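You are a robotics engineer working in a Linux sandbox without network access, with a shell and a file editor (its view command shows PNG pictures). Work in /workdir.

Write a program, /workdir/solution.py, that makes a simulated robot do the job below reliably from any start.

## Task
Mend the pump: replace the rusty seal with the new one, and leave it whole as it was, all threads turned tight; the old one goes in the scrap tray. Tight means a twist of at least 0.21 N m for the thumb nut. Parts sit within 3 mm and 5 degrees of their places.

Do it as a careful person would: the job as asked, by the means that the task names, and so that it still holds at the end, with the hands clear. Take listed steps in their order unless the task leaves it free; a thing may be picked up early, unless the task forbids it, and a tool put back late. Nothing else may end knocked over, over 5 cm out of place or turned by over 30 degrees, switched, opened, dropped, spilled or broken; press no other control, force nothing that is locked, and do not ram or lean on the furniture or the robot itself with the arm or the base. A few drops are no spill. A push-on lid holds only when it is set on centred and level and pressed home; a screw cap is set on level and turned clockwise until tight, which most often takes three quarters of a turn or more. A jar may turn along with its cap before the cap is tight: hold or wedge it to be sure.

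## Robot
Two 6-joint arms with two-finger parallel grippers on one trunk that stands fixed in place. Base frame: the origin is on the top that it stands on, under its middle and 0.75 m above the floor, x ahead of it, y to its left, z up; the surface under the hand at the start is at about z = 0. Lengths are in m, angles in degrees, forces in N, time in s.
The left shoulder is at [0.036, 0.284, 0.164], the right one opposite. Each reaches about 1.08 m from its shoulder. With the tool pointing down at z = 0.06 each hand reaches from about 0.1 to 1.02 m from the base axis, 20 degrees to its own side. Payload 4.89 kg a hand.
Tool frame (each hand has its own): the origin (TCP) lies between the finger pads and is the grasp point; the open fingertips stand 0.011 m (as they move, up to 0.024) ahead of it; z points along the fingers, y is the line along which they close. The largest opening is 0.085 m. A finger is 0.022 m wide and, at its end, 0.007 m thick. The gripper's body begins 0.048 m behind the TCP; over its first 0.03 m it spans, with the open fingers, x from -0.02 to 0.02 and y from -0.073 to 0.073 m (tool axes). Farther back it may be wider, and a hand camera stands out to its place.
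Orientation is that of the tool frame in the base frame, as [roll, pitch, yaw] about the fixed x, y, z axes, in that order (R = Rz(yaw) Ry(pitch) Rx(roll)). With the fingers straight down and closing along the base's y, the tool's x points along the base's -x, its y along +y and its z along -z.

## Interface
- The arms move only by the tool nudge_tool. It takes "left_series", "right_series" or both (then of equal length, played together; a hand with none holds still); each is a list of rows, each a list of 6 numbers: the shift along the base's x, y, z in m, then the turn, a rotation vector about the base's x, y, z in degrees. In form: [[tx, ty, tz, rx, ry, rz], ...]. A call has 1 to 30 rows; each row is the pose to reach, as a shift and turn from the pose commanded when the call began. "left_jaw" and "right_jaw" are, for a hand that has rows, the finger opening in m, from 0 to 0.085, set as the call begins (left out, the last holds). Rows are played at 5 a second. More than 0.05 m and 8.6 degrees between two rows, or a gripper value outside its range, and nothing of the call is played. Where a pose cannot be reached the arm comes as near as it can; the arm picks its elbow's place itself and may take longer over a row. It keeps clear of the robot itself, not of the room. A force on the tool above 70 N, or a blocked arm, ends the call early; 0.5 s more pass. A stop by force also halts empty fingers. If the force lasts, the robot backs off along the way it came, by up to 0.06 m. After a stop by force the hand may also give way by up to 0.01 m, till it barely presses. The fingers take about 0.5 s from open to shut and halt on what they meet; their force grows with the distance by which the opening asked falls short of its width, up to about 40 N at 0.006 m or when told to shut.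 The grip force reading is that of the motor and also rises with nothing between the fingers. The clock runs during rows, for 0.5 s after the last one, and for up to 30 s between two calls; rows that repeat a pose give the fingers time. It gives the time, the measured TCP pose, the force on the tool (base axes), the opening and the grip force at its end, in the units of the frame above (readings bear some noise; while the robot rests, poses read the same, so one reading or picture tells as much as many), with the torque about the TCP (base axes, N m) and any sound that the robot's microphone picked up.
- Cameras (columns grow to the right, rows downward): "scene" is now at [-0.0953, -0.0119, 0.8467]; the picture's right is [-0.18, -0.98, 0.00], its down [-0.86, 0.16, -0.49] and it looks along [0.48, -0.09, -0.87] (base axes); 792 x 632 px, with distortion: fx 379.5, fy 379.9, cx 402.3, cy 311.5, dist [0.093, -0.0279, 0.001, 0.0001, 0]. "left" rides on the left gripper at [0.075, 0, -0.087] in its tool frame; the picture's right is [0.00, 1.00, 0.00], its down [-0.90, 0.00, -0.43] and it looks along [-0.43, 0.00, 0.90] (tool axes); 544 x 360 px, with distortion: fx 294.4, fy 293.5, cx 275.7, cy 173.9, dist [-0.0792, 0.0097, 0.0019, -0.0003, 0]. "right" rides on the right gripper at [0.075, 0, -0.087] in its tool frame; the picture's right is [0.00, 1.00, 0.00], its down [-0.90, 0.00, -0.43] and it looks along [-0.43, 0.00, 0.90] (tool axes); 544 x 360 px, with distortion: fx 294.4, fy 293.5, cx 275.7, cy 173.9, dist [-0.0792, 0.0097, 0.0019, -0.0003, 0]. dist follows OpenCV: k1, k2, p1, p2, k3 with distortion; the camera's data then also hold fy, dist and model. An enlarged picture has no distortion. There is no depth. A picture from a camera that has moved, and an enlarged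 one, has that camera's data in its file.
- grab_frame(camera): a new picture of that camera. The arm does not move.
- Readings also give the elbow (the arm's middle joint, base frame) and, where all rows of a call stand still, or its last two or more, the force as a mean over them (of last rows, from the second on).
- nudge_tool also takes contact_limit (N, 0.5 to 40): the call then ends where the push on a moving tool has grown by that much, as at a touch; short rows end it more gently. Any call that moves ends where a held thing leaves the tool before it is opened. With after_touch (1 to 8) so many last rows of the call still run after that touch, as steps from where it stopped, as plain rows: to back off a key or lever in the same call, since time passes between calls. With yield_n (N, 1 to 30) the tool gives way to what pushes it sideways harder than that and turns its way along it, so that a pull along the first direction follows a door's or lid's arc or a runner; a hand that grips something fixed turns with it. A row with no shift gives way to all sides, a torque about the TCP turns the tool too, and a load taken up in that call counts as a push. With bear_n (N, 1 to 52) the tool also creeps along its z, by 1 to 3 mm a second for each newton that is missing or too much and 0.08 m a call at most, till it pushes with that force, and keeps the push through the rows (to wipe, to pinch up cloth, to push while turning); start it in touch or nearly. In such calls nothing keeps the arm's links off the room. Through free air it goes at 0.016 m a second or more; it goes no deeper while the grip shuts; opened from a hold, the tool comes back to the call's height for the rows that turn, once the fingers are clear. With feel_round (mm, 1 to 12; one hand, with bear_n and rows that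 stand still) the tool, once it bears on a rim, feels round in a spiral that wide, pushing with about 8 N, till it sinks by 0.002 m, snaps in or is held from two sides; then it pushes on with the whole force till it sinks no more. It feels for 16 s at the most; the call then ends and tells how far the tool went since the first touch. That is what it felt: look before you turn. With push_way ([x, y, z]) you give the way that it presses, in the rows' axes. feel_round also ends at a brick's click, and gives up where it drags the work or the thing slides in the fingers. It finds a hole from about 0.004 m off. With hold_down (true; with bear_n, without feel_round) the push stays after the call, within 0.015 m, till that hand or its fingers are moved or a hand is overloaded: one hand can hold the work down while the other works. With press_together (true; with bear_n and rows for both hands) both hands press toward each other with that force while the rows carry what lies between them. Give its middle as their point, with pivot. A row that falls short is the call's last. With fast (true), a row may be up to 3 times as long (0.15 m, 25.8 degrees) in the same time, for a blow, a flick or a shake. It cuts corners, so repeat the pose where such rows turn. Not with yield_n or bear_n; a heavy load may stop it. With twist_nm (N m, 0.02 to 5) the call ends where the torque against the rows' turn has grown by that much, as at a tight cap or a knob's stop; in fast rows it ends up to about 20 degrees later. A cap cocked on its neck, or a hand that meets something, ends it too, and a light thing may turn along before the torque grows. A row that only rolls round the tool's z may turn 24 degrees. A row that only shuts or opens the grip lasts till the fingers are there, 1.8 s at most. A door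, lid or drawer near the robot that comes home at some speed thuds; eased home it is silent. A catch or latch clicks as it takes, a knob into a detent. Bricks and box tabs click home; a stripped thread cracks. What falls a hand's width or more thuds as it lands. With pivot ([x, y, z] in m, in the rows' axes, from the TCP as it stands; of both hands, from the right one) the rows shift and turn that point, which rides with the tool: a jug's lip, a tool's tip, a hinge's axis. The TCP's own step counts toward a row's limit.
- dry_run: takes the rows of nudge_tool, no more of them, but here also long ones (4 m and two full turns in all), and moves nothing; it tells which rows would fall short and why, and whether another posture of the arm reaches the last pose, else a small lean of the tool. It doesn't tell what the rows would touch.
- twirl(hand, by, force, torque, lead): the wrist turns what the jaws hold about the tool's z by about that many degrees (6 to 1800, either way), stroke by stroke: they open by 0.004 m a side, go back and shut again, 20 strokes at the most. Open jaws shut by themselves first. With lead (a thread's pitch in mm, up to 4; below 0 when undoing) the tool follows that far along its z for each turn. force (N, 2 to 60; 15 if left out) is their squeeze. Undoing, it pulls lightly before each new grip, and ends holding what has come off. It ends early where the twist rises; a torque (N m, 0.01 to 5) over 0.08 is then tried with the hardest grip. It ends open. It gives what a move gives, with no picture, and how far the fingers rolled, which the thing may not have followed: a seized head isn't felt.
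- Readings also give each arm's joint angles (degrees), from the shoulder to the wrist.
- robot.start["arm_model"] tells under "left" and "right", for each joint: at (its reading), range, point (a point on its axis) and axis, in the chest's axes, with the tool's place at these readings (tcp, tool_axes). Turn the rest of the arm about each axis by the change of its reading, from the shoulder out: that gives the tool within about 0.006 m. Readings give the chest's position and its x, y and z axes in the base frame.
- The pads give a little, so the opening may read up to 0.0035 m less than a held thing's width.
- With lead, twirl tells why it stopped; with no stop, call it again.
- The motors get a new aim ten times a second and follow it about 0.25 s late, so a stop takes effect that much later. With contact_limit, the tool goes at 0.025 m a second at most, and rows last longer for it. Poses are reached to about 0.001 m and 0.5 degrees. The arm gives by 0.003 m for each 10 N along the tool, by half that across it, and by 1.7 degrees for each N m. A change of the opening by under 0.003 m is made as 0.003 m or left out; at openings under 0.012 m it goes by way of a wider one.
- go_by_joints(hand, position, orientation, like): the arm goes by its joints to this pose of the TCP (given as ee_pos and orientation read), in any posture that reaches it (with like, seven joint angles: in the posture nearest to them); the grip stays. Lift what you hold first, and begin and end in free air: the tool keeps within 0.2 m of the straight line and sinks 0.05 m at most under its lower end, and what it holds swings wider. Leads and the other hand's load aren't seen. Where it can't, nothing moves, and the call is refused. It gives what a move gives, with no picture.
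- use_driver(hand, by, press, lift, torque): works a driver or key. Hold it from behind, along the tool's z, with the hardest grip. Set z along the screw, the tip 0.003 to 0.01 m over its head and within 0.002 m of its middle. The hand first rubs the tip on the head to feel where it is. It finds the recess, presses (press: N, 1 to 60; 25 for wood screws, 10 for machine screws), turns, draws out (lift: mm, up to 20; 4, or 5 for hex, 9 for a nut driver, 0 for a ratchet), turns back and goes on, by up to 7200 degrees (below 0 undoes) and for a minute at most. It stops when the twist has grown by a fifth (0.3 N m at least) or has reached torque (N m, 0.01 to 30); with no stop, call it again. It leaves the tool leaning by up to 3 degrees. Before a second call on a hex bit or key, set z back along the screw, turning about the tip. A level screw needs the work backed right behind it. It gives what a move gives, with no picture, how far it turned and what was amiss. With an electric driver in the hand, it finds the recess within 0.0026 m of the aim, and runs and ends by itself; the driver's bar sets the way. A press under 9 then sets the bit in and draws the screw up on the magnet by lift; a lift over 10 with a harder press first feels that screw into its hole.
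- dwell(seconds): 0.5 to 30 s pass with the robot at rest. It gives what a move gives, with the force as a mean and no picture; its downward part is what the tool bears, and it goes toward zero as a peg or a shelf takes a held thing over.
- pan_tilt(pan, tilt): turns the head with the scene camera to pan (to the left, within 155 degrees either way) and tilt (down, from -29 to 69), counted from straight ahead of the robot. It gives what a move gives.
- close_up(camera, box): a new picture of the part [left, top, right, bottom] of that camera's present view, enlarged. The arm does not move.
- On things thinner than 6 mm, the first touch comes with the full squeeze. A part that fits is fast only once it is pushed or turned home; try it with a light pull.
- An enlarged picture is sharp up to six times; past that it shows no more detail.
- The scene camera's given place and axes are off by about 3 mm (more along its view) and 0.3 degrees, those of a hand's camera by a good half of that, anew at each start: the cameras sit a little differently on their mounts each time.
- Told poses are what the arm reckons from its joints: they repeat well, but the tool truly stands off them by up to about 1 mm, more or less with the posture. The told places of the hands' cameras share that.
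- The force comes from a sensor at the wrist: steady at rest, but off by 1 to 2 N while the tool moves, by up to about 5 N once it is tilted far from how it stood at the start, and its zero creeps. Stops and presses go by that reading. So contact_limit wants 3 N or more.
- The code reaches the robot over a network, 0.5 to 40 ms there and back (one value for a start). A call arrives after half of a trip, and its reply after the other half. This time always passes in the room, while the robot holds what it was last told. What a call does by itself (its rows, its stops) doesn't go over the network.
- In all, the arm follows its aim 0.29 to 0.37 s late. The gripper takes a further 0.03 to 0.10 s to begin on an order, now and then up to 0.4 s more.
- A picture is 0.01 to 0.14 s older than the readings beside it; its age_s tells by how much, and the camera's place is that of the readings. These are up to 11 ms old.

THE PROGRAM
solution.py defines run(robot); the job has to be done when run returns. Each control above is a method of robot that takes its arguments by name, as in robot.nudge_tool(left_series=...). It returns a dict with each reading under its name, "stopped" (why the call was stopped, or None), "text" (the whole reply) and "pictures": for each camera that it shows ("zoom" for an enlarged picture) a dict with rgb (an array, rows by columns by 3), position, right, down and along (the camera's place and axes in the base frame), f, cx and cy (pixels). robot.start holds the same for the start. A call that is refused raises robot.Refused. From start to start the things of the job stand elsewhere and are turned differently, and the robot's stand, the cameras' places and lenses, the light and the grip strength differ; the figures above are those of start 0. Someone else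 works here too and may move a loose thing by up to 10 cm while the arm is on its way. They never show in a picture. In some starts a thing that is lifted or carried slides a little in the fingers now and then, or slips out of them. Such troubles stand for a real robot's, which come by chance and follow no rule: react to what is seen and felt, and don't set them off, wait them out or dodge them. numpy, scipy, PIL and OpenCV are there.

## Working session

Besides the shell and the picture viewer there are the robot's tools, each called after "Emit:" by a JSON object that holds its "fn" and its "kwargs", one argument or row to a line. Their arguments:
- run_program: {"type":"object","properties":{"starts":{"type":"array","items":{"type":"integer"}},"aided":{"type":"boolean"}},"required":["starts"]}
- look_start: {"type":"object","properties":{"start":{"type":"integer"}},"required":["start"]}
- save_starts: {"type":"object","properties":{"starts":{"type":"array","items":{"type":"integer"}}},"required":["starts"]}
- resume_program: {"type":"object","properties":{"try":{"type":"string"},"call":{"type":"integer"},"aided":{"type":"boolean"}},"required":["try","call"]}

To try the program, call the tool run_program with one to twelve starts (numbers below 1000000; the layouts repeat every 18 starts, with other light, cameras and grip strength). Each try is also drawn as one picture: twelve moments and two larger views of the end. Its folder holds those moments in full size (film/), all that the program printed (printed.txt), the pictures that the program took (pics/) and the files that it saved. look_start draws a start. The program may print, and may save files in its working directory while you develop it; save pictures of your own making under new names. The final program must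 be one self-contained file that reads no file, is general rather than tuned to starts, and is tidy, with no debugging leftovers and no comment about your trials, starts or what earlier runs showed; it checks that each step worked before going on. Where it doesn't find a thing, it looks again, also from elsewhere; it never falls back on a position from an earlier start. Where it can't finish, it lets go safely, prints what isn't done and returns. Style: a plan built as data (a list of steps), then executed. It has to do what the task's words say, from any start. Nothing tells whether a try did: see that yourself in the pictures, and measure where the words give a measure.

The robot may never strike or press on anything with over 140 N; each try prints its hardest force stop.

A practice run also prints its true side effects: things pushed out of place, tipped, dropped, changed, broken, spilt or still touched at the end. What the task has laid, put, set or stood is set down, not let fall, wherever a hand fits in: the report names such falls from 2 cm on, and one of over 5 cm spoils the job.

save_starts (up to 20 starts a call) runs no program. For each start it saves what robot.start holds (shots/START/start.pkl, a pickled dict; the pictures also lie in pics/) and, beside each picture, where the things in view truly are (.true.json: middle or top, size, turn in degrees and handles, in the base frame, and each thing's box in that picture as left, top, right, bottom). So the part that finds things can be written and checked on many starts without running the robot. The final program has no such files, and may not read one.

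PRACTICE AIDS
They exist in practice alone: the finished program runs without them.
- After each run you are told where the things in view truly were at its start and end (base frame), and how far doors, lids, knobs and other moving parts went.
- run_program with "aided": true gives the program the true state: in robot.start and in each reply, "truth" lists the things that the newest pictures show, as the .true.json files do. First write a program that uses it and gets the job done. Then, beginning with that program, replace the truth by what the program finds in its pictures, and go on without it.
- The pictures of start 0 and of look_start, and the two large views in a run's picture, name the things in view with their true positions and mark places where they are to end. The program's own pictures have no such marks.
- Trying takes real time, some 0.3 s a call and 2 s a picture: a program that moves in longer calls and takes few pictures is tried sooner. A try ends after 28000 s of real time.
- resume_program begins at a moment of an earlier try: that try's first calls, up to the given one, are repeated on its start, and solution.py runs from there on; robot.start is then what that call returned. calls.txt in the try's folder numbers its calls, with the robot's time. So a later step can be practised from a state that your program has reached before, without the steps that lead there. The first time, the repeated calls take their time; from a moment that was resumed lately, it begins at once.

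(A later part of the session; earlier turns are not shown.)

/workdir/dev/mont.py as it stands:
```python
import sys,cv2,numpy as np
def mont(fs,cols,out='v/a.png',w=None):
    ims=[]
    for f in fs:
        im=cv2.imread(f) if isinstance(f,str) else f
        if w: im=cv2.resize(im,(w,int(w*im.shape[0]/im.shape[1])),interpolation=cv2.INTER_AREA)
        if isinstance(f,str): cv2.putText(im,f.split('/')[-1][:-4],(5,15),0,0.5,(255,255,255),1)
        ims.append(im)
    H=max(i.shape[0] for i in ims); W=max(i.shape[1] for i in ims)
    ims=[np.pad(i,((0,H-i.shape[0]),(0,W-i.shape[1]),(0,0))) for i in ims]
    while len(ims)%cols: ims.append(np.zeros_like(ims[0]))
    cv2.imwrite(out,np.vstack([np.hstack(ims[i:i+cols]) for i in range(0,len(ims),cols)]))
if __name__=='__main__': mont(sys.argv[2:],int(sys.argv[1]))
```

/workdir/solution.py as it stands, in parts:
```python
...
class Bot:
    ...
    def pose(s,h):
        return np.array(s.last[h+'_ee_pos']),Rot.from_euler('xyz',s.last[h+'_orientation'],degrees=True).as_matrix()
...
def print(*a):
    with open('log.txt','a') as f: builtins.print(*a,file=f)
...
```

View /workdir/v/a.png

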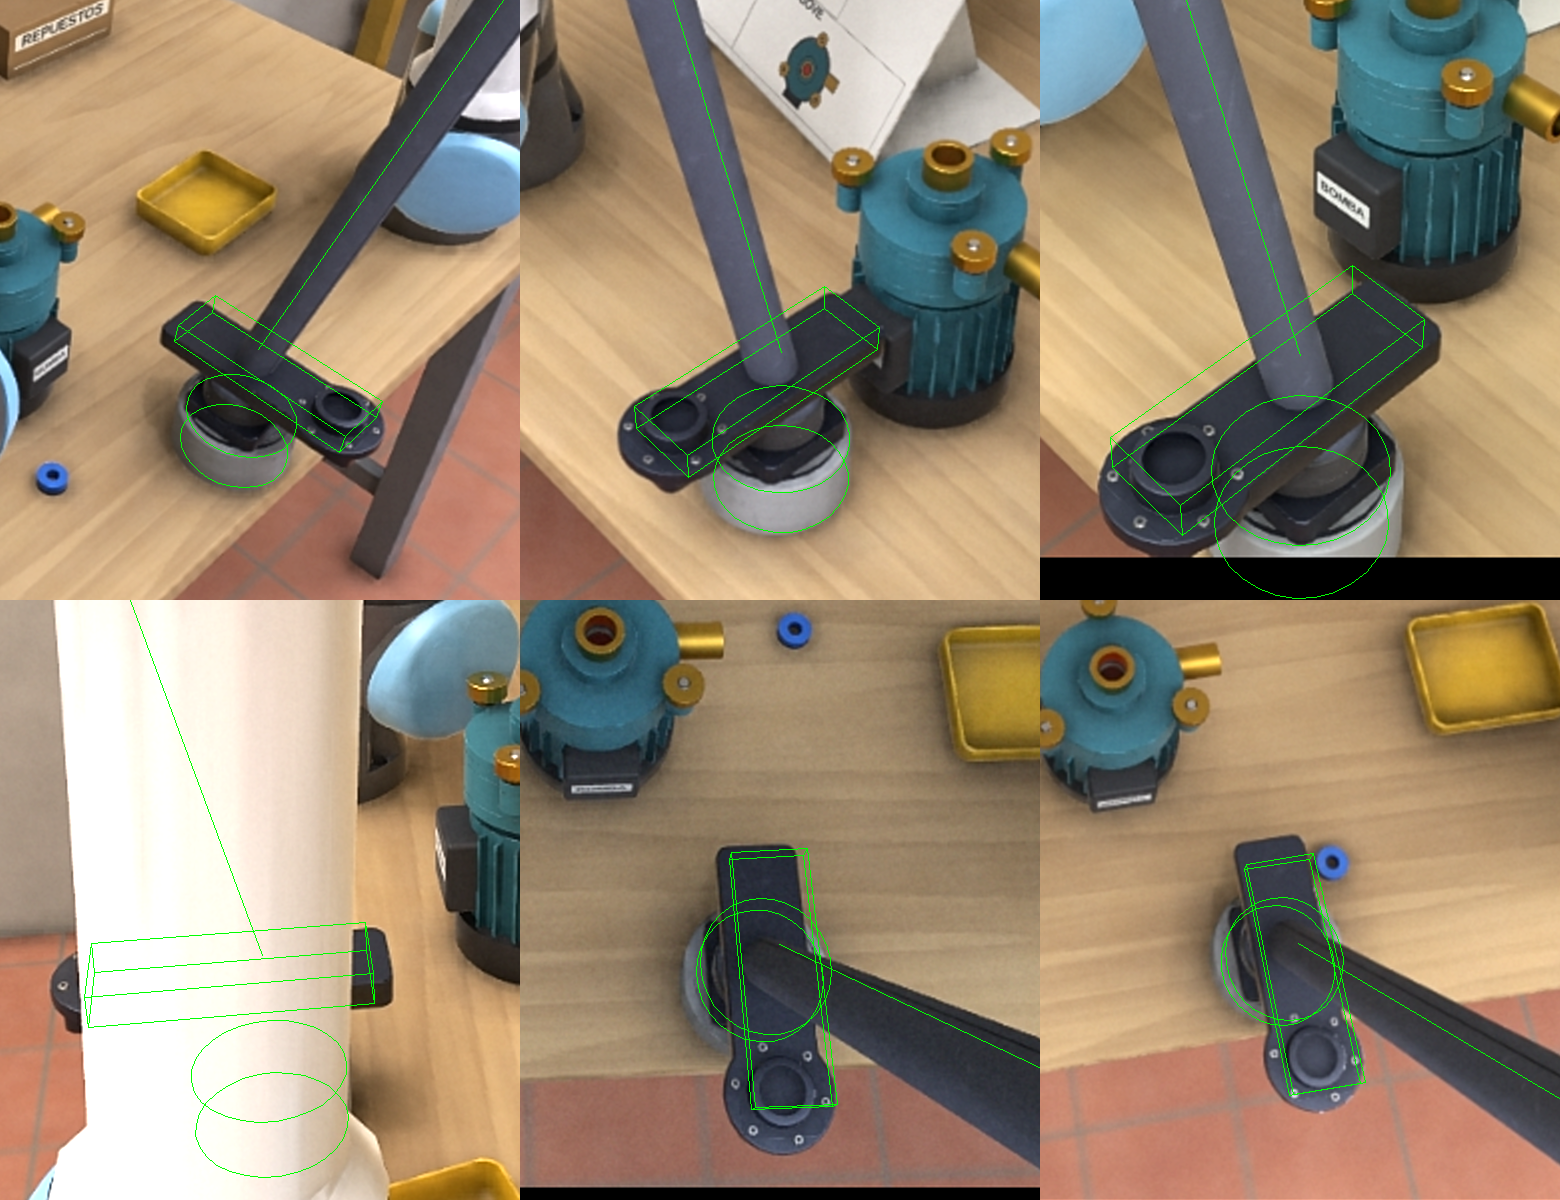

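```bash
cd /workdir
cat > dev/p1_geom.py <<'E'
"""Mend the pump: strip it, scrap the rusty seal, fit the new one and build the pump up again.

Lengths are in metres and angles in degrees, in the robot's base frame unless stated.
"""
from dataclasses import dataclass, field

import cv2
import numpy as np
from scipy.spatial.transform import Rotation

UP = np.array([0.0, 0.0, 1.0])


class Trouble(Exception):
    """Something could not be done."""


# ---------------------------------------------------------------- geometry

def unit(v):
    return v / np.maximum(np.linalg.norm(v, axis=-1, keepdims=True), 1e-12)


def wrap(angle, period=360.0):
    return (angle + period / 2) % period - period / 2


def heading(angle):
    """Level unit vector(s) at that azimuth."""
    a = np.radians(angle)
    return np.stack([np.cos(a), np.sin(a), np.zeros_like(a)], -1)


def azimuth(v):
    return np.degrees(np.arctan2(v[..., 1], v[..., 0]))


def turn(rotvec):
    return Rotation.from_rotvec(rotvec, degrees=True).as_matrix()


def turn_between(a, b):
    """Rotation vector that takes orientation a to orientation b."""
    return Rotation.from_matrix(b @ a.T).as_rotvec(degrees=True)


def swing(a, b):
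    """Smallest rotation that takes direction a to direction b."""
    axis = np.cross(a, b)
    if np.linalg.norm(axis) < 1e-9:
        return np.eye(3) if a @ b > 0 else turn(180 * unit(np.cross(a, [0.6, 0.8, 0.1])))
    return turn(unit(axis) * np.degrees(np.arctan2(np.linalg.norm(axis), a @ b)))


def tool_down(yaw, lean=0.0):
    """Tool pointing down with its camera towards azimuth yaw; lean tips the wrist that way."""
    x, y = heading(yaw), heading(yaw - 90.0)
    return turn(-lean * y) @ np.stack([x, y, -UP], 1)


def at_height(p, z):
    return np.array([p[0], p[1], z], float)


def gap_xy(a, b):
    return float(np.hypot(a[0] - b[0], a[1] - b[1]))


@dataclass
class Pose:
    p: np.ndarray
    R: np.ndarray = field(default_factory=lambda: np.eye(3))

    def __mul__(self, other):
        return Pose(self.p + self.R @ other.p, self.R @ other.R)

    def inverse(self):
        return Pose(-self.R.T @ self.p, self.R.T)

    def apply(self, points):
        return np.asarray(points) @ self.R.T + self.p

    def shifted(self, d):
        return Pose(self.p + d, self.R)

    @property
    def yaw(self):
        return float(azimuth(self.R[:, 0]))

    @property
    def tilt(self):
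        return float(np.degrees(np.arccos(np.clip(self.R[2, 2], -1, 1))))


def standing(p, yaw=0.0):
    return Pose(np.array(p, float), turn(yaw * UP))


# An obstacle is a function that gives the signed distance of points from a solid.

def outside(excess):
    return np.linalg.norm(np.maximum(excess, 0), axis=-1) + np.minimum(excess.max(-1), 0)


def solid_box(pose, low, high):
    middle, half = (np.array(high) + low) / 2, (np.array(high) - low) / 2
    return lambda P: outside(np.abs((P - pose.p) @ pose.R - middle) - half)


def solid_drum(centre, radius, low, high):
    def distance(P):
        across = np.hypot(P[..., 0] - centre[0], P[..., 1] - centre[1]) - radius
        return outside(np.stack([across, np.abs(P[..., 2] - (low + high) / 2) - (high - low) / 2], -1))
    return distance


def rod_distance(P, a, b, radius):
    along = np.clip(((P - a) * (b - a)).sum(-1) / ((b - a) ** 2).sum(-1), 0, 1)
    return np.linalg.norm(P - a - along[..., None] * (b - a), axis=-1) - radius


def solid_rod(a, b, radius):
    return lambda P: rod_distance(P, np.asarray(a), np.asarray(b), radius)


def solid_easel(pose):
    """The leaflet: a board that leans back from its front edge, whose right end is at pose."""
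    def distance(P):
        x, y, z = np.moveaxis((P - pose.p) @ pose.R, -1, 0)
        return np.maximum.reduce([0.574 * z - 0.819 * x, z - 0.27, -y, y - 0.43, x - 0.2])
    return distance


MAST = [solid_drum((0, 0), 0.048, 0, 0.09),
        solid_box(standing([0, 0, 0]), (-0.12, -0.027, 0.085), (0.071, 0.027, 0.118)),
        solid_rod((0, 0, 0.11), (-0.15, 0, 0.75), 0.02)]


# ---------------------------------------------------------------- the arms' shape

def tip_reach(gap):
    """How far the fingertips stand ahead of the TCP at that opening."""
    return float(np.interp(gap, [0.0, 0.02, 0.04, 0.06, 0.085], [0.024, 0.0235, 0.022, 0.0185, 0.011]))


def gripper_balls(gap):
    """Balls (x, y, z, radius), in tool axes, that wrap the fingers, the gripper and its camera."""
    tip, half = tip_reach(gap), gap / 2
    balls = [(0, 0, z, 0.042) for z in (-0.11, -0.135, -0.16, -0.185)]
    balls += [(0.078, 0, -0.099, 0.022), (0.052, 0, -0.112, 0.018), (0, 0, -0.085, 0.028)]
    for side in (-1, 1):
        for x in (-0.007, 0.007):
            balls += [(x, side * (half + 0.0035), tip - 0.004, 0.004),
                      (x, side * (half + 0.006), tip - 0.013, 0.007),
                      (x * 0.7, side * (half + 0.009), tip - 0.028, 0.010)]
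        balls += [(0, side * (half + 0.013), tip - 0.046, 0.016),
                  (0, side * (half / 2 + 0.032), tip - 0.067, 0.02),
                  (0, side * (half / 3 + 0.042), tip - 0.088, 0.02)]
    return np.array(balls)


class ArmShape:
    """Kinematics and bulk of one arm, with its elbow up."""
    UPPER, FORE, SIDE, WRIST, TOOL, SHOULDER_Z = 0.425, 0.392, 0.134, 0.1, 0.2422, 0.164

    def __init__(self, start, side):
        self.sign = 1.0 if side == "right" else -1.0
        self.base = at_height(start["arm_model"][side]["point"][0], self.SHOULDER_Z)

    def axes(self, p, z):
        """The arm's forward and sideways directions, and the axis of its last joint but one."""
        d = p - self.TOOL * z - self.base
        radius = np.maximum(np.hypot(d[..., 0], d[..., 1]), self.SIDE + 1e-6)
        forward = heading(azimuth(d) - self.sign * np.degrees(np.arcsin(self.SIDE / radius)))
        aside = self.sign * np.cross(UP, forward)
        return forward, aside, self.sign * unit(np.cross(z, aside))

    def roll(self, pose):
        """Angle of the last joint about the tool's z; zero is the middle of its range."""
        z, home = pose.R[:, 2], -self.axes(pose.p, pose.R[:, 2])[2]
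        return float(np.degrees(np.arctan2(np.cross(home, pose.R[:, 0]) @ z, home @ pose.R[:, 0])))

    def rolled(self, p, z, roll):
        x = turn(roll * z) @ -self.axes(p, z)[2]
        return Pose(p, np.stack([x, np.cross(z, x), z], 1))

    def links(self, p, z):
        """For tool places p and directions z: the links as rods, and whether the arm gets there."""
        forward, aside, axis = self.axes(p, z)
        wrist3 = p - self.TOOL * z
        wrist2 = wrist3 - self.WRIST * axis
        wrist1 = wrist2 - 0.127 * aside
        out, up = ((wrist1 - self.base) * forward).sum(-1), wrist1[..., 2] - self.SHOULDER_Z
        span = np.hypot(out, up)
        spread = (self.UPPER ** 2 + span ** 2 - self.FORE ** 2) / (2 * self.UPPER * span)
        lean = np.arctan2(out, up) - np.arccos(np.clip(spread, -1, 1))
        elbow = self.base + self.UPPER * (np.sin(lean)[..., None] * forward + np.cos(lean)[..., None] * UP)
        base = np.broadcast_to(self.base, elbow.shape)
        rods = [(base - 0.15 * UP, base + 0.01 * UP, 0.066),
                (base, base + 0.15 * aside, 0.06),
                (base + 0.138 * aside, elbow + 0.138 * aside, 0.05),
                (elbow, elbow + 0.15 * aside, 0.06),
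                (elbow, wrist1, 0.04),
                (wrist1 - 0.012 * aside, wrist2, 0.042),
                (wrist2 - 0.02 * axis, wrist3, 0.042),
                (wrist3 - 0.02 * z, wrist3 + 0.06 * z, 0.042)]
        return rods, (span > 0.125) & (span < 0.8) & (out > 0.02) & (np.abs((z * aside).sum(-1)) < 0.95)

    def solids(self, pose, gap):
        rods, _ = self.links(pose.p, pose.R[:, 2])
        reach = max(0.05 + gap / 3, 0.1)
        return [solid_rod(*rod) for rod in rods] + [solid_rod(*pose.apply([[0, 0, -0.1], [0, 0, -0.07]]), reach)]

    def clearance(self, poses, gap, obstacles, load=None):
        """For each tool pose, the least distance of the arm from the obstacles and from itself."""
        p, R = np.array([q.p for q in poses]), np.array([q.R for q in poses])
        rods, reachable = self.links(p, R[:, :, 2])
        balls = gripper_balls(gap) if load is None else np.vstack([gripper_balls(gap), load])
        hand = p[:, None] + np.einsum("nij,kj->nki", R, balls[:, :3])
        points, radii = [hand], [balls[:, 3]]
        for (a, b, radius), count in zip(rods[1:], (3, 7, 3, 9, 4, 4, 3)):
            points.append(a[:, None] + np.linspace(0, 1, count)[:, None] * (b - a)[:, None])
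            radii.append(np.full(count, radius))
        points, radii = np.concatenate(points, 1), np.concatenate(radii)
        least = np.where(reachable, 1.0, -1.0)
        for a, b, radius in rods[:5]:
            least = np.minimum(least, (rod_distance(hand, a[:, None], b[:, None], radius) - balls[:, 3]).min(1))
        for distance in obstacles:
            least = np.minimum(least, (distance(points) - radii).min(1))
        bulky = radii > 0.015
        return np.minimum(least, (points[:, bulky, 2] - radii[bulky]).min(1))

E
cat > dev/t_geom.py <<'E'
import pickle,json,sys
exec(open('dev/p1_geom.py').read())
def pump_solids(c):
    P=standing(at_height(c,0))
    return [solid_drum(c,0.065,0,0.125),solid_drum(c,0.053,0,0.165),solid_drum(c,0.026,0,0.2),
      solid_box(P,(-0.071,-0.028,0.04),(0,0.028,0.11)),solid_box(P,(0,-0.087,0.12),(0.035,0,0.15))]+[solid_drum(c+0.062*heading(a),0.015,0.135,0.18) for a in (0.,120.,240.)]
for s in range(18):
    d=pickle.load(open(f'shots/{s}/start.pkl','rb')); T={t['name']:t for c in ('scene','left','right') for t in json.load(open(f'shots/{s}/pics/000_{c}.true.json'))['things']}
    A={h:ArmShape(d,h) for h in ('left','right')}
    P={h:Pose(np.array(d[h+'_ee_pos']),Rotation.from_euler('xyz',d[h+'_orientation'],degrees=True).as_matrix()) for h in A}
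    if s<3:
      for h in A: print(h,A[h].roll(P[h]),d[h+'_joint angles'][6],A[h].links(P[h].p,P[h].R[:,2])[0][3][0].round(3),d[h+'_elbow'])
    c=np.array(T['pump cover']['centre'])-[0.009,0,0]; c[2]=0
    obs=MAST+pump_solids(c)
    if 'leaflet' in T:
        L=T['leaflet']; lp=standing(at_height(L['centre'],0),L['yaw']+90)*standing([-0.0965,-0.21,0]); obs.append(solid_easel(lp))
    park={'left':Pose(np.array([0.36,0.33,0.62]),tool_down(180.)),'right':Pose(np.array([0.36,-0.33,0.5]),tool_down(180.))}
    out=[]
    for a in (0.,120.,240.):
        ps=[A['right'].rolled(at_height(c+0.062*heading(a),0.19),-UP,r) for r in np.arange(-170,171,10.)]
        out.append(A['right'].clearance(ps,0.036,MAST+obs[-1:]+A['left'].solids(park['left'],0.085)).min())
    res=[]
    for h,o in (('right','left'),('left','right')):
        best=[]
        for lean in (0,10,20,30):
            cands=[]
            for y in np.arange(0,360,10.):
                for sg in ((1,) if lean==0 else (1,-1)):
                    R=tool_down(y,sg*lean); g=Pose(at_height(T['new seal']['centre'],0.008)-R[:,2]*0.018,R)
                    cl=A[h].clearance([g,g.shifted(0.05*UP),g.shifted(0.1*UP),g.shifted(0.2*UP)],0.04,obs+A[o].solids(park[o],0.085)).min()
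                    cands.append((round(cl*1000),int(y),sg*lean,round(A[h].roll(g))))
            best.append(max(cands))
        res.append(best)
    print(s,np.round(np.array(out)*1000),T['new seal']['centre'][:2],'R',res[0],'L',res[1][:2])
E
python3 dev/t_geom.py
```

```text
left -9.877446672152036 9.9 [0.065 0.419 0.589] [0.0631, 0.4121, 0.5889]
right 0.4328236060995105 0.5 [ 0.027 -0.42   0.588] [0.0259, -0.4131, 0.5881]
0 [ 85. -10.  41.] [0.097, -0.118] R [(34, 350, 0, -113), (33, 350, 10, -122), (31, 350, 20, -131), (28, 350, 30, -139)] L [(32, 330, 0, 138), (32, 190, -10, -77)]
left -29.51488149146363 29.6 [0.027 0.439 0.587] [0.0229, 0.433, 0.5871]
right -7.056241894366194 -7.0 [ 0.037 -0.417  0.588] [0.0379, -0.4101, 0.5881]
1 [54. 54.  3.] [0.258, -0.127] R [(34, 350, 0, -136), (33, 350, 10, -142), (31, 350, 20, -147), (28, 350, 30, -152)] L [(34, 350, 0, 133), (33, 350, 10, 137)]
left 30.0339913293976 -30.1 [-0.063  0.349  0.564] [-0.0601, 0.3429, 0.564]
right 39.540283716565455 39.5 [ 0.094 -0.392  0.587] [0.0889, -0.3868, 0.5869]
2 [89. 17. 86.] [0.088, 0.171] R [(-1, 280, 0, -26), (-4, 220, 10, 36), (-12, 280, 20, -29), (-15, 250, 30, 5)] L [(20, 170, 0, -41), (33, 160, 10, -38)]
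3 [ 89. -17.  63.] [0.344, 0.208] R [(34, 350, 0, -116), (33, 160, -10, 71), (31, 290, -20, -48), (28, 290, -30, -43)] L [(34, 350, 0, 175), (33, 160, -10, 5)]
4 [89. 17. 86.] [0.258, -0.096] R [(34, 350, 0, -132), (33, 350, 10, -138), (31, 350, 20, -143), (28, 350, 30, -149)] L [(34, 350, 0, 135), (33, 350, 10, 139)]
5 [89. 17. 86.] [0.031, -0.206] R [(34, 350, 0, -111), (33, 350, -10, -97), (31, 350, -20, -84), (28, 350, -30, -72)] L [(-23, 130, 0, -30), (-3, 90, 10, 10)]
6 [89. 17. 86.] [0.265, -0.06] R [(34, 340, 0, -119), (33, 350, 10, -134), (31, 350, 20, -139), (28, 350, 30, -145)] L [(34, 340, 0, 148), (33, 350, 10, 142)]
7 [89. 17. 86.] [0.064, -0.064] R [(-1, 320, 0, -73), (18, 290, 10, -48), (22, 290, 20, -55), (19, 300, 30, -76)] L [(-1, 320, 0, 147), (18, 290, 10, 177)]
8 [89. 17. 86.] [0.209, -0.073] R [(34, 310, 0, -84), (33, 330, 10, -111), (31, 340, 20, -128), (28, 350, 30, -143)] L [(32, 310, 0, 172), (33, 330, 10, 155)]
9 [89. 17. 86.] [0.079, -0.116] R [(34, 330, 0, -90), (33, 350, 10, -119), (31, 350, 20, -128), (28, 350, 30, -137)] L [(18, 350, 0, 116), (33, 320, 10, 149)]
10 [89. 17. 86.] [0.211, -0.228] R [(34, 350, 0, -151), (33, 350, 10, -157), (31, 350, 20, -161), (28, 350, 30, -165)] L [(34, 350, 0, 125), (33, 70, 10, 47)]
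11 [89. 36. 34.] [0.385, 0.012] R [(34, 350, 0, -131), (33, 350, 10, -135), (31, 350, 20, -140), (28, 350, 30, -145)] L [(20, 350, 0, 153), (33, 350, -10, 151)]
12 [89. 17. 86.] [0.075, 0.145] R [(15, 140, 0, 115), (4, 140, 10, 119), (-4, 340, -20, -76), (-5, 340, -30, -70)] L [(16, 190, 0, -68), (33, 180, 10, -67)]
13 [ 89. -17.  63.] [0.327, -0.037] R [(34, 350, 0, -132), (33, 350, 10, -136), (31, 350, 20, -141), (28, 350, 30, -146)] L [(34, 350, 0, 145), (33, 350, 10, 148)]
14 [54. 43.  3.] [-0.002, -0.194] R [(34, 350, 0, -100), (33, 350, 10, -113), (31, 350, -20, -76), (28, 350, -30, -65)] L [(-16, 160, 0, -63), (-6, 160, 10, -67)]
15 [ 89. -17.  63.] [0.216, -0.006] R [(27, 300, 0, -68), (33, 310, 10, -84), (31, 320, 20, -101), (28, 340, 30, -128)] L [(27, 300, 0, -173), (33, 310, 10, 178)]
16 [89. 57. 83.] [0.072, 0.093] R [(12, 110, 0, 144), (8, 290, -10, -33), (6, 300, -20, -38), (1, 320, -30, -51)] L [(12, 110, 0, 6), (20, 110, 10, 7)]
17 [89. 17. 86.] [0.271, -0.1] R [(34, 350, 0, -134), (33, 350, 10, -139), (31, 350, 20, -144), (28, 350, 30, -150)] L [(34, 350, 0, 136), (33, 350, 10, 139)]
```

```bash
cd /workdir; ls -la . dev runs
```

```text
.:
total 44
drwxr-xr-x  8 agent agent 4096 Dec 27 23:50 .
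drwxr-xr-x 22 root  root  4096 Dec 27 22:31 ..
drwxr-xr-x  2 agent agent 4096 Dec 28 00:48 dev
drwxr-xr-x  2 agent agent 4096 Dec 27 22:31 pics
drwxr-xr-x 20 agent agent 4096 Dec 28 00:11 runs
drwxr-xr-x 20 agent agent 4096 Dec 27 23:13 shots
-rw-r--r--  1 agent agent 8057 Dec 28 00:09 solution.py
drwxr-xr-x  3 agent agent 4096 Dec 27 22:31 start0
drwxr-xr-x  2 agent agent 4096 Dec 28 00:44 v

dev:
total 60
drwxr-xr-x 2 agent agent 4096 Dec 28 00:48 .
drwxr-xr-x 8 agent agent 4096 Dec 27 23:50 ..
-rw-r--r-- 1 agent agent  936 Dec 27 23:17 e1.py
-rw-r--r-- 1 agent agent  810 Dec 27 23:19 e2.py
-rw-r--r-- 1 agent agent 1013 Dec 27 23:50 e3.py
-rw-r--r-- 1 agent agent 2178 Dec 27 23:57 e4.py
-rw-r--r-- 1 agent agent 4827 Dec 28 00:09 e5.py
-rw-r--r-- 1 agent agent 3230 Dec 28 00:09 lib0.py
-rw-r--r-- 1 agent agent 1283 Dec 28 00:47 mast.py
-rw-r--r-- 1 agent agent  717 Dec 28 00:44 mont.py
-rw-r--r-- 1 agent agent 9067 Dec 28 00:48 p1_geom.py
-rw-r--r-- 1 agent agent 2238 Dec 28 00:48 t_geom.py

runs:
total 80
drwxr-xr-x 20 agent agent 4096 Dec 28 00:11 .
drwxr-xr-x  8 agent agent 4096 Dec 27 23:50 ..
drwxr-xr-x  3 agent agent 4096 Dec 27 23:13 002_start1
drwxr-xr-x  4 agent agent 4096 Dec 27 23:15 003_start0
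drwxr-xr-x  4 agent agent 4096 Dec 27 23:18 004_start4
drwxr-xr-x  4 agent agent 4096 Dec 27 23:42 005_start4
drwxr-xr-x  4 agent agent 4096 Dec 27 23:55 006_start4
drwxr-xr-x  4 agent agent 4096 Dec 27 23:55 006_start6
drwxr-xr-x  4 agent agent 4096 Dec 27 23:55 006_start7
drwxr-xr-x  4 agent agent 4096 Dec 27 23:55 006_start9
drwxr-xr-x  4 agent agent 4096 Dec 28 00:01 007_start10
drwxr-xr-x  4 agent agent 4096 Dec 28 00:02 007_start4
drwxr-xr-x  4 agent agent 4096 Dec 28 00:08 007_start5
drwxr-xr-x  4 agent agent 4096 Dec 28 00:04 007_start6
drwxr-xr-x  4 agent agent 4096 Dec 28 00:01 007_start7
drwxr-xr-x  4 agent agent 4096 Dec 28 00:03 007_start8
drwxr-xr-x  4 agent agent 4096 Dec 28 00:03 007_start9
drwxr-xr-x  4 agent agent 4096 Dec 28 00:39 008_start4
drwxr-xr-x  4 agent agent 4096 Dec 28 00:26 008_start7
drwxr-xr-x  4 agent agent 4096 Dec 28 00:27 008_start9
```

```bash
cd /workdir; cat dev/p1_geom.py; cat dev/lib0.py
```

```text
"""Mend the pump: strip it, scrap the rusty seal, fit the new one and build the pump up again.

Lengths are in metres and angles in degrees, in the robot's base frame unless stated.
"""
from dataclasses import dataclass, field

import cv2
import numpy as np
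from scipy.spatial.transform import Rotation

UP = np.array([0.0, 0.0, 1.0])


class Trouble(Exception):
    """Something could not be done."""


# ---------------------------------------------------------------- geometry

def unit(v):
    return v / np.maximum(np.linalg.norm(v, axis=-1, keepdims=True), 1e-12)


def wrap(angle, period=360.0):
    return (angle + period / 2) % period - period / 2


def heading(angle):
    """Level unit vector(s) at that azimuth."""
    a = np.radians(angle)
    return np.stack([np.cos(a), np.sin(a), np.zeros_like(a)], -1)


def azimuth(v):
    return np.degrees(np.arctan2(v[..., 1], v[..., 0]))


def turn(rotvec):
    return Rotation.from_rotvec(rotvec, degrees=True).as_matrix()


def turn_between(a, b):
    """Rotation vector that takes orientation a to orientation b."""
    return Rotation.from_matrix(b @ a.T).as_rotvec(degrees=True)


def swing(a, b):
    """Smallest rotation that takes direction a to direction b."""
    axis = np.cross(a, b)
    if np.linalg.norm(axis) < 1e-9:
        return np.eye(3) if a @ b > 0 else turn(180 * unit(np.cross(a, [0.6, 0.8, 0.1])))
    return turn(unit(axis) * np.degrees(np.arctan2(np.linalg.norm(axis), a @ b)))


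def tool_down(yaw, lean=0.0):
    """Tool pointing down with its camera towards azimuth yaw; lean tips the wrist that way."""
    x, y = heading(yaw), heading(yaw - 90.0)
    return turn(-lean * y) @ np.stack([x, y, -UP], 1)


def at_height(p, z):
    return np.array([p[0], p[1], z], float)


def gap_xy(a, b):
    return float(np.hypot(a[0] - b[0], a[1] - b[1]))


@dataclass
class Pose:
    p: np.ndarray
    R: np.ndarray = field(default_factory=lambda: np.eye(3))

    def __mul__(self, other):
        return Pose(self.p + self.R @ other.p, self.R @ other.R)

    def inverse(self):
        return Pose(-self.R.T @ self.p, self.R.T)

    def apply(self, points):
        return np.asarray(points) @ self.R.T + self.p

    def shifted(self, d):
        return Pose(self.p + d, self.R)

    @property
    def yaw(self):
        return float(azimuth(self.R[:, 0]))

    @property
    def tilt(self):
        return float(np.degrees(np.arccos(np.clip(self.R[2, 2], -1, 1))))


def standing(p, yaw=0.0):
    return Pose(np.array(p, float), turn(yaw * UP))


# An obstacle is a function that gives the signed distance of points from a solid.

def outside(excess):
    return np.linalg.norm(np.maximum(excess, 0), axis=-1) + np.minimum(excess.max(-1), 0)


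def solid_box(pose, low, high):
    middle, half = (np.array(high) + low) / 2, (np.array(high) - low) / 2
    return lambda P: outside(np.abs((P - pose.p) @ pose.R - middle) - half)


def solid_drum(centre, radius, low, high):
    def distance(P):
        across = np.hypot(P[..., 0] - centre[0], P[..., 1] - centre[1]) - radius
        return outside(np.stack([across, np.abs(P[..., 2] - (low + high) / 2) - (high - low) / 2], -1))
    return distance


def rod_distance(P, a, b, radius):
    along = np.clip(((P - a) * (b - a)).sum(-1) / ((b - a) ** 2).sum(-1), 0, 1)
    return np.linalg.norm(P - a - along[..., None] * (b - a), axis=-1) - radius


def solid_rod(a, b, radius):
    return lambda P: rod_distance(P, np.asarray(a), np.asarray(b), radius)


def solid_easel(pose):
    """The leaflet: a board that leans back from its front edge, whose right end is at pose."""
    def distance(P):
        x, y, z = np.moveaxis((P - pose.p) @ pose.R, -1, 0)
        return np.maximum.reduce([0.574 * z - 0.819 * x, z - 0.27, -y, y - 0.43, x - 0.2])
    return distance


MAST = [solid_drum((0, 0), 0.048, 0, 0.09),
        solid_box(standing([0, 0, 0]), (-0.12, -0.027, 0.085), (0.071, 0.027, 0.118)),
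        solid_rod((0, 0, 0.11), (-0.15, 0, 0.75), 0.02)]


# ---------------------------------------------------------------- the arms' shape

def tip_reach(gap):
    """How far the fingertips stand ahead of the TCP at that opening."""
    return float(np.interp(gap, [0.0, 0.02, 0.04, 0.06, 0.085], [0.024, 0.0235, 0.022, 0.0185, 0.011]))


def gripper_balls(gap):
    """Balls (x, y, z, radius), in tool axes, that wrap the fingers, the gripper and its camera."""
    tip, half = tip_reach(gap), gap / 2
    balls = [(0, 0, z, 0.042) for z in (-0.11, -0.135, -0.16, -0.185)]
    balls += [(0.078, 0, -0.099, 0.022), (0.052, 0, -0.112, 0.018), (0, 0, -0.085, 0.028)]
    for side in (-1, 1):
        for x in (-0.007, 0.007):
            balls += [(x, side * (half + 0.0035), tip - 0.004, 0.004),
                      (x, side * (half + 0.006), tip - 0.013, 0.007),
                      (x * 0.7, side * (half + 0.009), tip - 0.028, 0.010)]
        balls += [(0, side * (half + 0.013), tip - 0.046, 0.016),
                  (0, side * (half / 2 + 0.032), tip - 0.067, 0.02),
                  (0, side * (half / 3 + 0.042), tip - 0.088, 0.02)]
    return np.array(balls)


class ArmShape:
    """Kinematics and bulk of one arm, with its elbow up."""
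    UPPER, FORE, SIDE, WRIST, TOOL, SHOULDER_Z = 0.425, 0.392, 0.134, 0.1, 0.2422, 0.164

    def __init__(self, start, side):
        self.sign = 1.0 if side == "right" else -1.0
        self.base = at_height(start["arm_model"][side]["point"][0], self.SHOULDER_Z)

    def axes(self, p, z):
        """The arm's forward and sideways directions, and the axis of its last joint but one."""
        d = p - self.TOOL * z - self.base
        radius = np.maximum(np.hypot(d[..., 0], d[..., 1]), self.SIDE + 1e-6)
        forward = heading(azimuth(d) - self.sign * np.degrees(np.arcsin(self.SIDE / radius)))
        aside = self.sign * np.cross(UP, forward)
        return forward, aside, self.sign * unit(np.cross(z, aside))

    def roll(self, pose):
        """Angle of the last joint about the tool's z; zero is the middle of its range."""
        z, home = pose.R[:, 2], -self.axes(pose.p, pose.R[:, 2])[2]
        return float(np.degrees(np.arctan2(np.cross(home, pose.R[:, 0]) @ z, home @ pose.R[:, 0])))

    def rolled(self, p, z, roll):
        x = turn(roll * z) @ -self.axes(p, z)[2]
        return Pose(p, np.stack([x, np.cross(z, x), z], 1))

    def links(self, p, z):
        """For tool places p and directions z: the links as rods, and whether the arm gets there."""
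        forward, aside, axis = self.axes(p, z)
        wrist3 = p - self.TOOL * z
        wrist2 = wrist3 - self.WRIST * axis
        wrist1 = wrist2 - 0.127 * aside
        out, up = ((wrist1 - self.base) * forward).sum(-1), wrist1[..., 2] - self.SHOULDER_Z
        span = np.hypot(out, up)
        spread = (self.UPPER ** 2 + span ** 2 - self.FORE ** 2) / (2 * self.UPPER * span)
        lean = np.arctan2(out, up) - np.arccos(np.clip(spread, -1, 1))
        elbow = self.base + self.UPPER * (np.sin(lean)[..., None] * forward + np.cos(lean)[..., None] * UP)
        base = np.broadcast_to(self.base, elbow.shape)
        rods = [(base - 0.15 * UP, base + 0.01 * UP, 0.066),
                (base, base + 0.15 * aside, 0.06),
                (base + 0.138 * aside, elbow + 0.138 * aside, 0.05),
                (elbow, elbow + 0.15 * aside, 0.06),
                (elbow, wrist1, 0.04),
                (wrist1 - 0.012 * aside, wrist2, 0.042),
                (wrist2 - 0.02 * axis, wrist3, 0.042),
                (wrist3 - 0.02 * z, wrist3 + 0.06 * z, 0.042)]
        return rods, (span > 0.125) & (span < 0.8) & (out > 0.02) & (np.abs((z * aside).sum(-1)) < 0.95)

    def solids(self, pose, gap):
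        rods, _ = self.links(pose.p, pose.R[:, 2])
        reach = max(0.05 + gap / 3, 0.1)
        return [solid_rod(*rod) for rod in rods] + [solid_rod(*pose.apply([[0, 0, -0.1], [0, 0, -0.07]]), reach)]

    def clearance(self, poses, gap, obstacles, load=None):
        """For each tool pose, the least distance of the arm from the obstacles and from itself."""
        p, R = np.array([q.p for q in poses]), np.array([q.R for q in poses])
        rods, reachable = self.links(p, R[:, :, 2])
        balls = gripper_balls(gap) if load is None else np.vstack([gripper_balls(gap), load])
        hand = p[:, None] + np.einsum("nij,kj->nki", R, balls[:, :3])
        points, radii = [hand], [balls[:, 3]]
        for (a, b, radius), count in zip(rods[1:], (3, 7, 3, 9, 4, 4, 3)):
            points.append(a[:, None] + np.linspace(0, 1, count)[:, None] * (b - a)[:, None])
            radii.append(np.full(count, radius))
        points, radii = np.concatenate(points, 1), np.concatenate(radii)
        least = np.where(reachable, 1.0, -1.0)
        for a, b, radius in rods[:5]:
            least = np.minimum(least, (rod_distance(hand, a[:, None], b[:, None], radius) - balls[:, 3]).min(1))
        for distance in obstacles:
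            least = np.minimum(least, (distance(points) - radii).min(1))
        bulky = radii > 0.015
        return np.minimum(least, (points[:, bulky, 2] - radii[bulky]).min(1))

import numpy as np, cv2, time, pickle
from scipy.spatial.transform import Rotation as Rot

def down(yaw):
    """tool down; camera side (tool x) points to base azimuth yaw"""
    a=np.radians(yaw); c,s=np.cos(a),np.sin(a)
    return np.array([[c,s,0],[s,-c,0],[0,0,-1.0]])

class Bot:
    def __init__(s,robot):
        s.r=robot; s.last=robot.start; s.n=0
    def call(s,name,**k):
        t=time.time(); t0=s.last["time"]; out=getattr(s.r,name)(**k); s.n+=1; s.real=time.time()-t; s.sim=out.get("time",t0)-t0
        if 'left_ee_pos' in out: s.last=out
        return out
    def pose(s,h):
        return np.array(s.last[h+'_ee_pos']),Rot.from_euler('xyz',s.last[h+'_orientation'],degrees=True).as_matrix()
    def yaw(s,h):
        R=s.pose(h)[1]; return np.degrees(np.arctan2(R[1,0],R[0,0]))
    def show(s,h,tag=''):
        l=s.last
        print(tag,'#%d t=%.1f (%.1f sim %.1f real)'%(s.n,l['time'],s.sim,s.real),l[h+'_ee_pos'],l[h+'_orientation'],'F',l[h+'_ft_force'],'T',l[h+'_ft_torque'],'gap',l[h+'_finger_gap'],l[h+'_finger_force'],'stop',l['stopped'],'q',l[h+'_joint angles'])
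    def move(s,h,p=None,R=None,jaw=None,step=0.04,turn=8,hold=0,**k):
        p0,R0=s.pose(h)
        d=np.zeros(3) if p is None else np.array(p)-p0
        rv=np.zeros(3) if R is None else Rot.from_matrix(R@R0.T).as_rotvec(degrees=True)
        return s.rel(h,d,rv,jaw,step,turn,hold,**k)
    def rel(s,h,d=(0,0,0),rv=(0,0,0),jaw=None,step=0.04,turn=8,hold=0,**k):
        d=np.array(d,float); rv=np.array(rv,float)
        n=max(1,int(np.ceil(max(np.linalg.norm(d)/step,np.linalg.norm(rv)/turn))))
        done=0
        while done<n:
            m=min(30-hold,n-done)
            rows=[[float(x) for x in np.r_[d,rv]*(i+1)/n] for i in range(m)]
            done+=m
            if done==n: rows+= [rows[-1]]*hold
            a={h+'_series':rows}
            if jaw is not None: a[h+'_jaw']=jaw
            out=s.call('nudge_tool',**a,**k)
            if out['stopped']: break
        return out
    def truth(s,out,names=None):
        t=out.get('truth')
        if isinstance(t,dict): t=t.get('things',t)
        for x in t or []:
            if names is None or x['name'] in names: print('   ',x['name'],x.get('centre',x.get('top')),x.get('size'),x.get('yaw'),x.get('tilt'),x.get('foot_top_z'))

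import builtins
def print(*a):
    with open('log.txt','a') as f: builtins.print(*a,file=f)
def which(robot):
    p=robot.start['left_ee_pos']
    K={0:(.5228,.2034),1:(.3788,.0853),2:(.4139,.47),3:(.4698,.5597),4:(.5133,.2259),5:(.5183,.2915),6:(.4901,.2737),7:(.4885,.2759),8:(.4952,.2638),9:(.5056,.2427),10:(.572,.3053),11:(.4494,.1524),12:(.5887,.4251),13:(.5411,.4539),14:(.3865,-.0383),15:(.5131,.5032),16:(.4881,.2772),17:(.5176,.2154)}
    return min(K,key=lambda k:np.hypot(K[k][0]-p[0],K[k][1]-p[1]))
def ray(pic,uv):
    uv=np.atleast_2d(np.array(uv,float)); K=np.array([[pic['f'],0,pic['cx']],[0,pic.get('fy',pic['f']),pic['cy']],[0,0,1]])
    n=cv2.undistortPoints(uv[:,None],K,np.array(pic.get('dist',np.zeros(5)),float))[:,0]
    return n[:,:1]*np.array(pic['right'])+n[:,1:]*np.array(pic['down'])+np.array(pic['along'])
def on_plane(pic,uv,z):
    d=ray(pic,uv); p=np.array(pic['position']); return p+d*((z-p[2])/d[:,2:])
```

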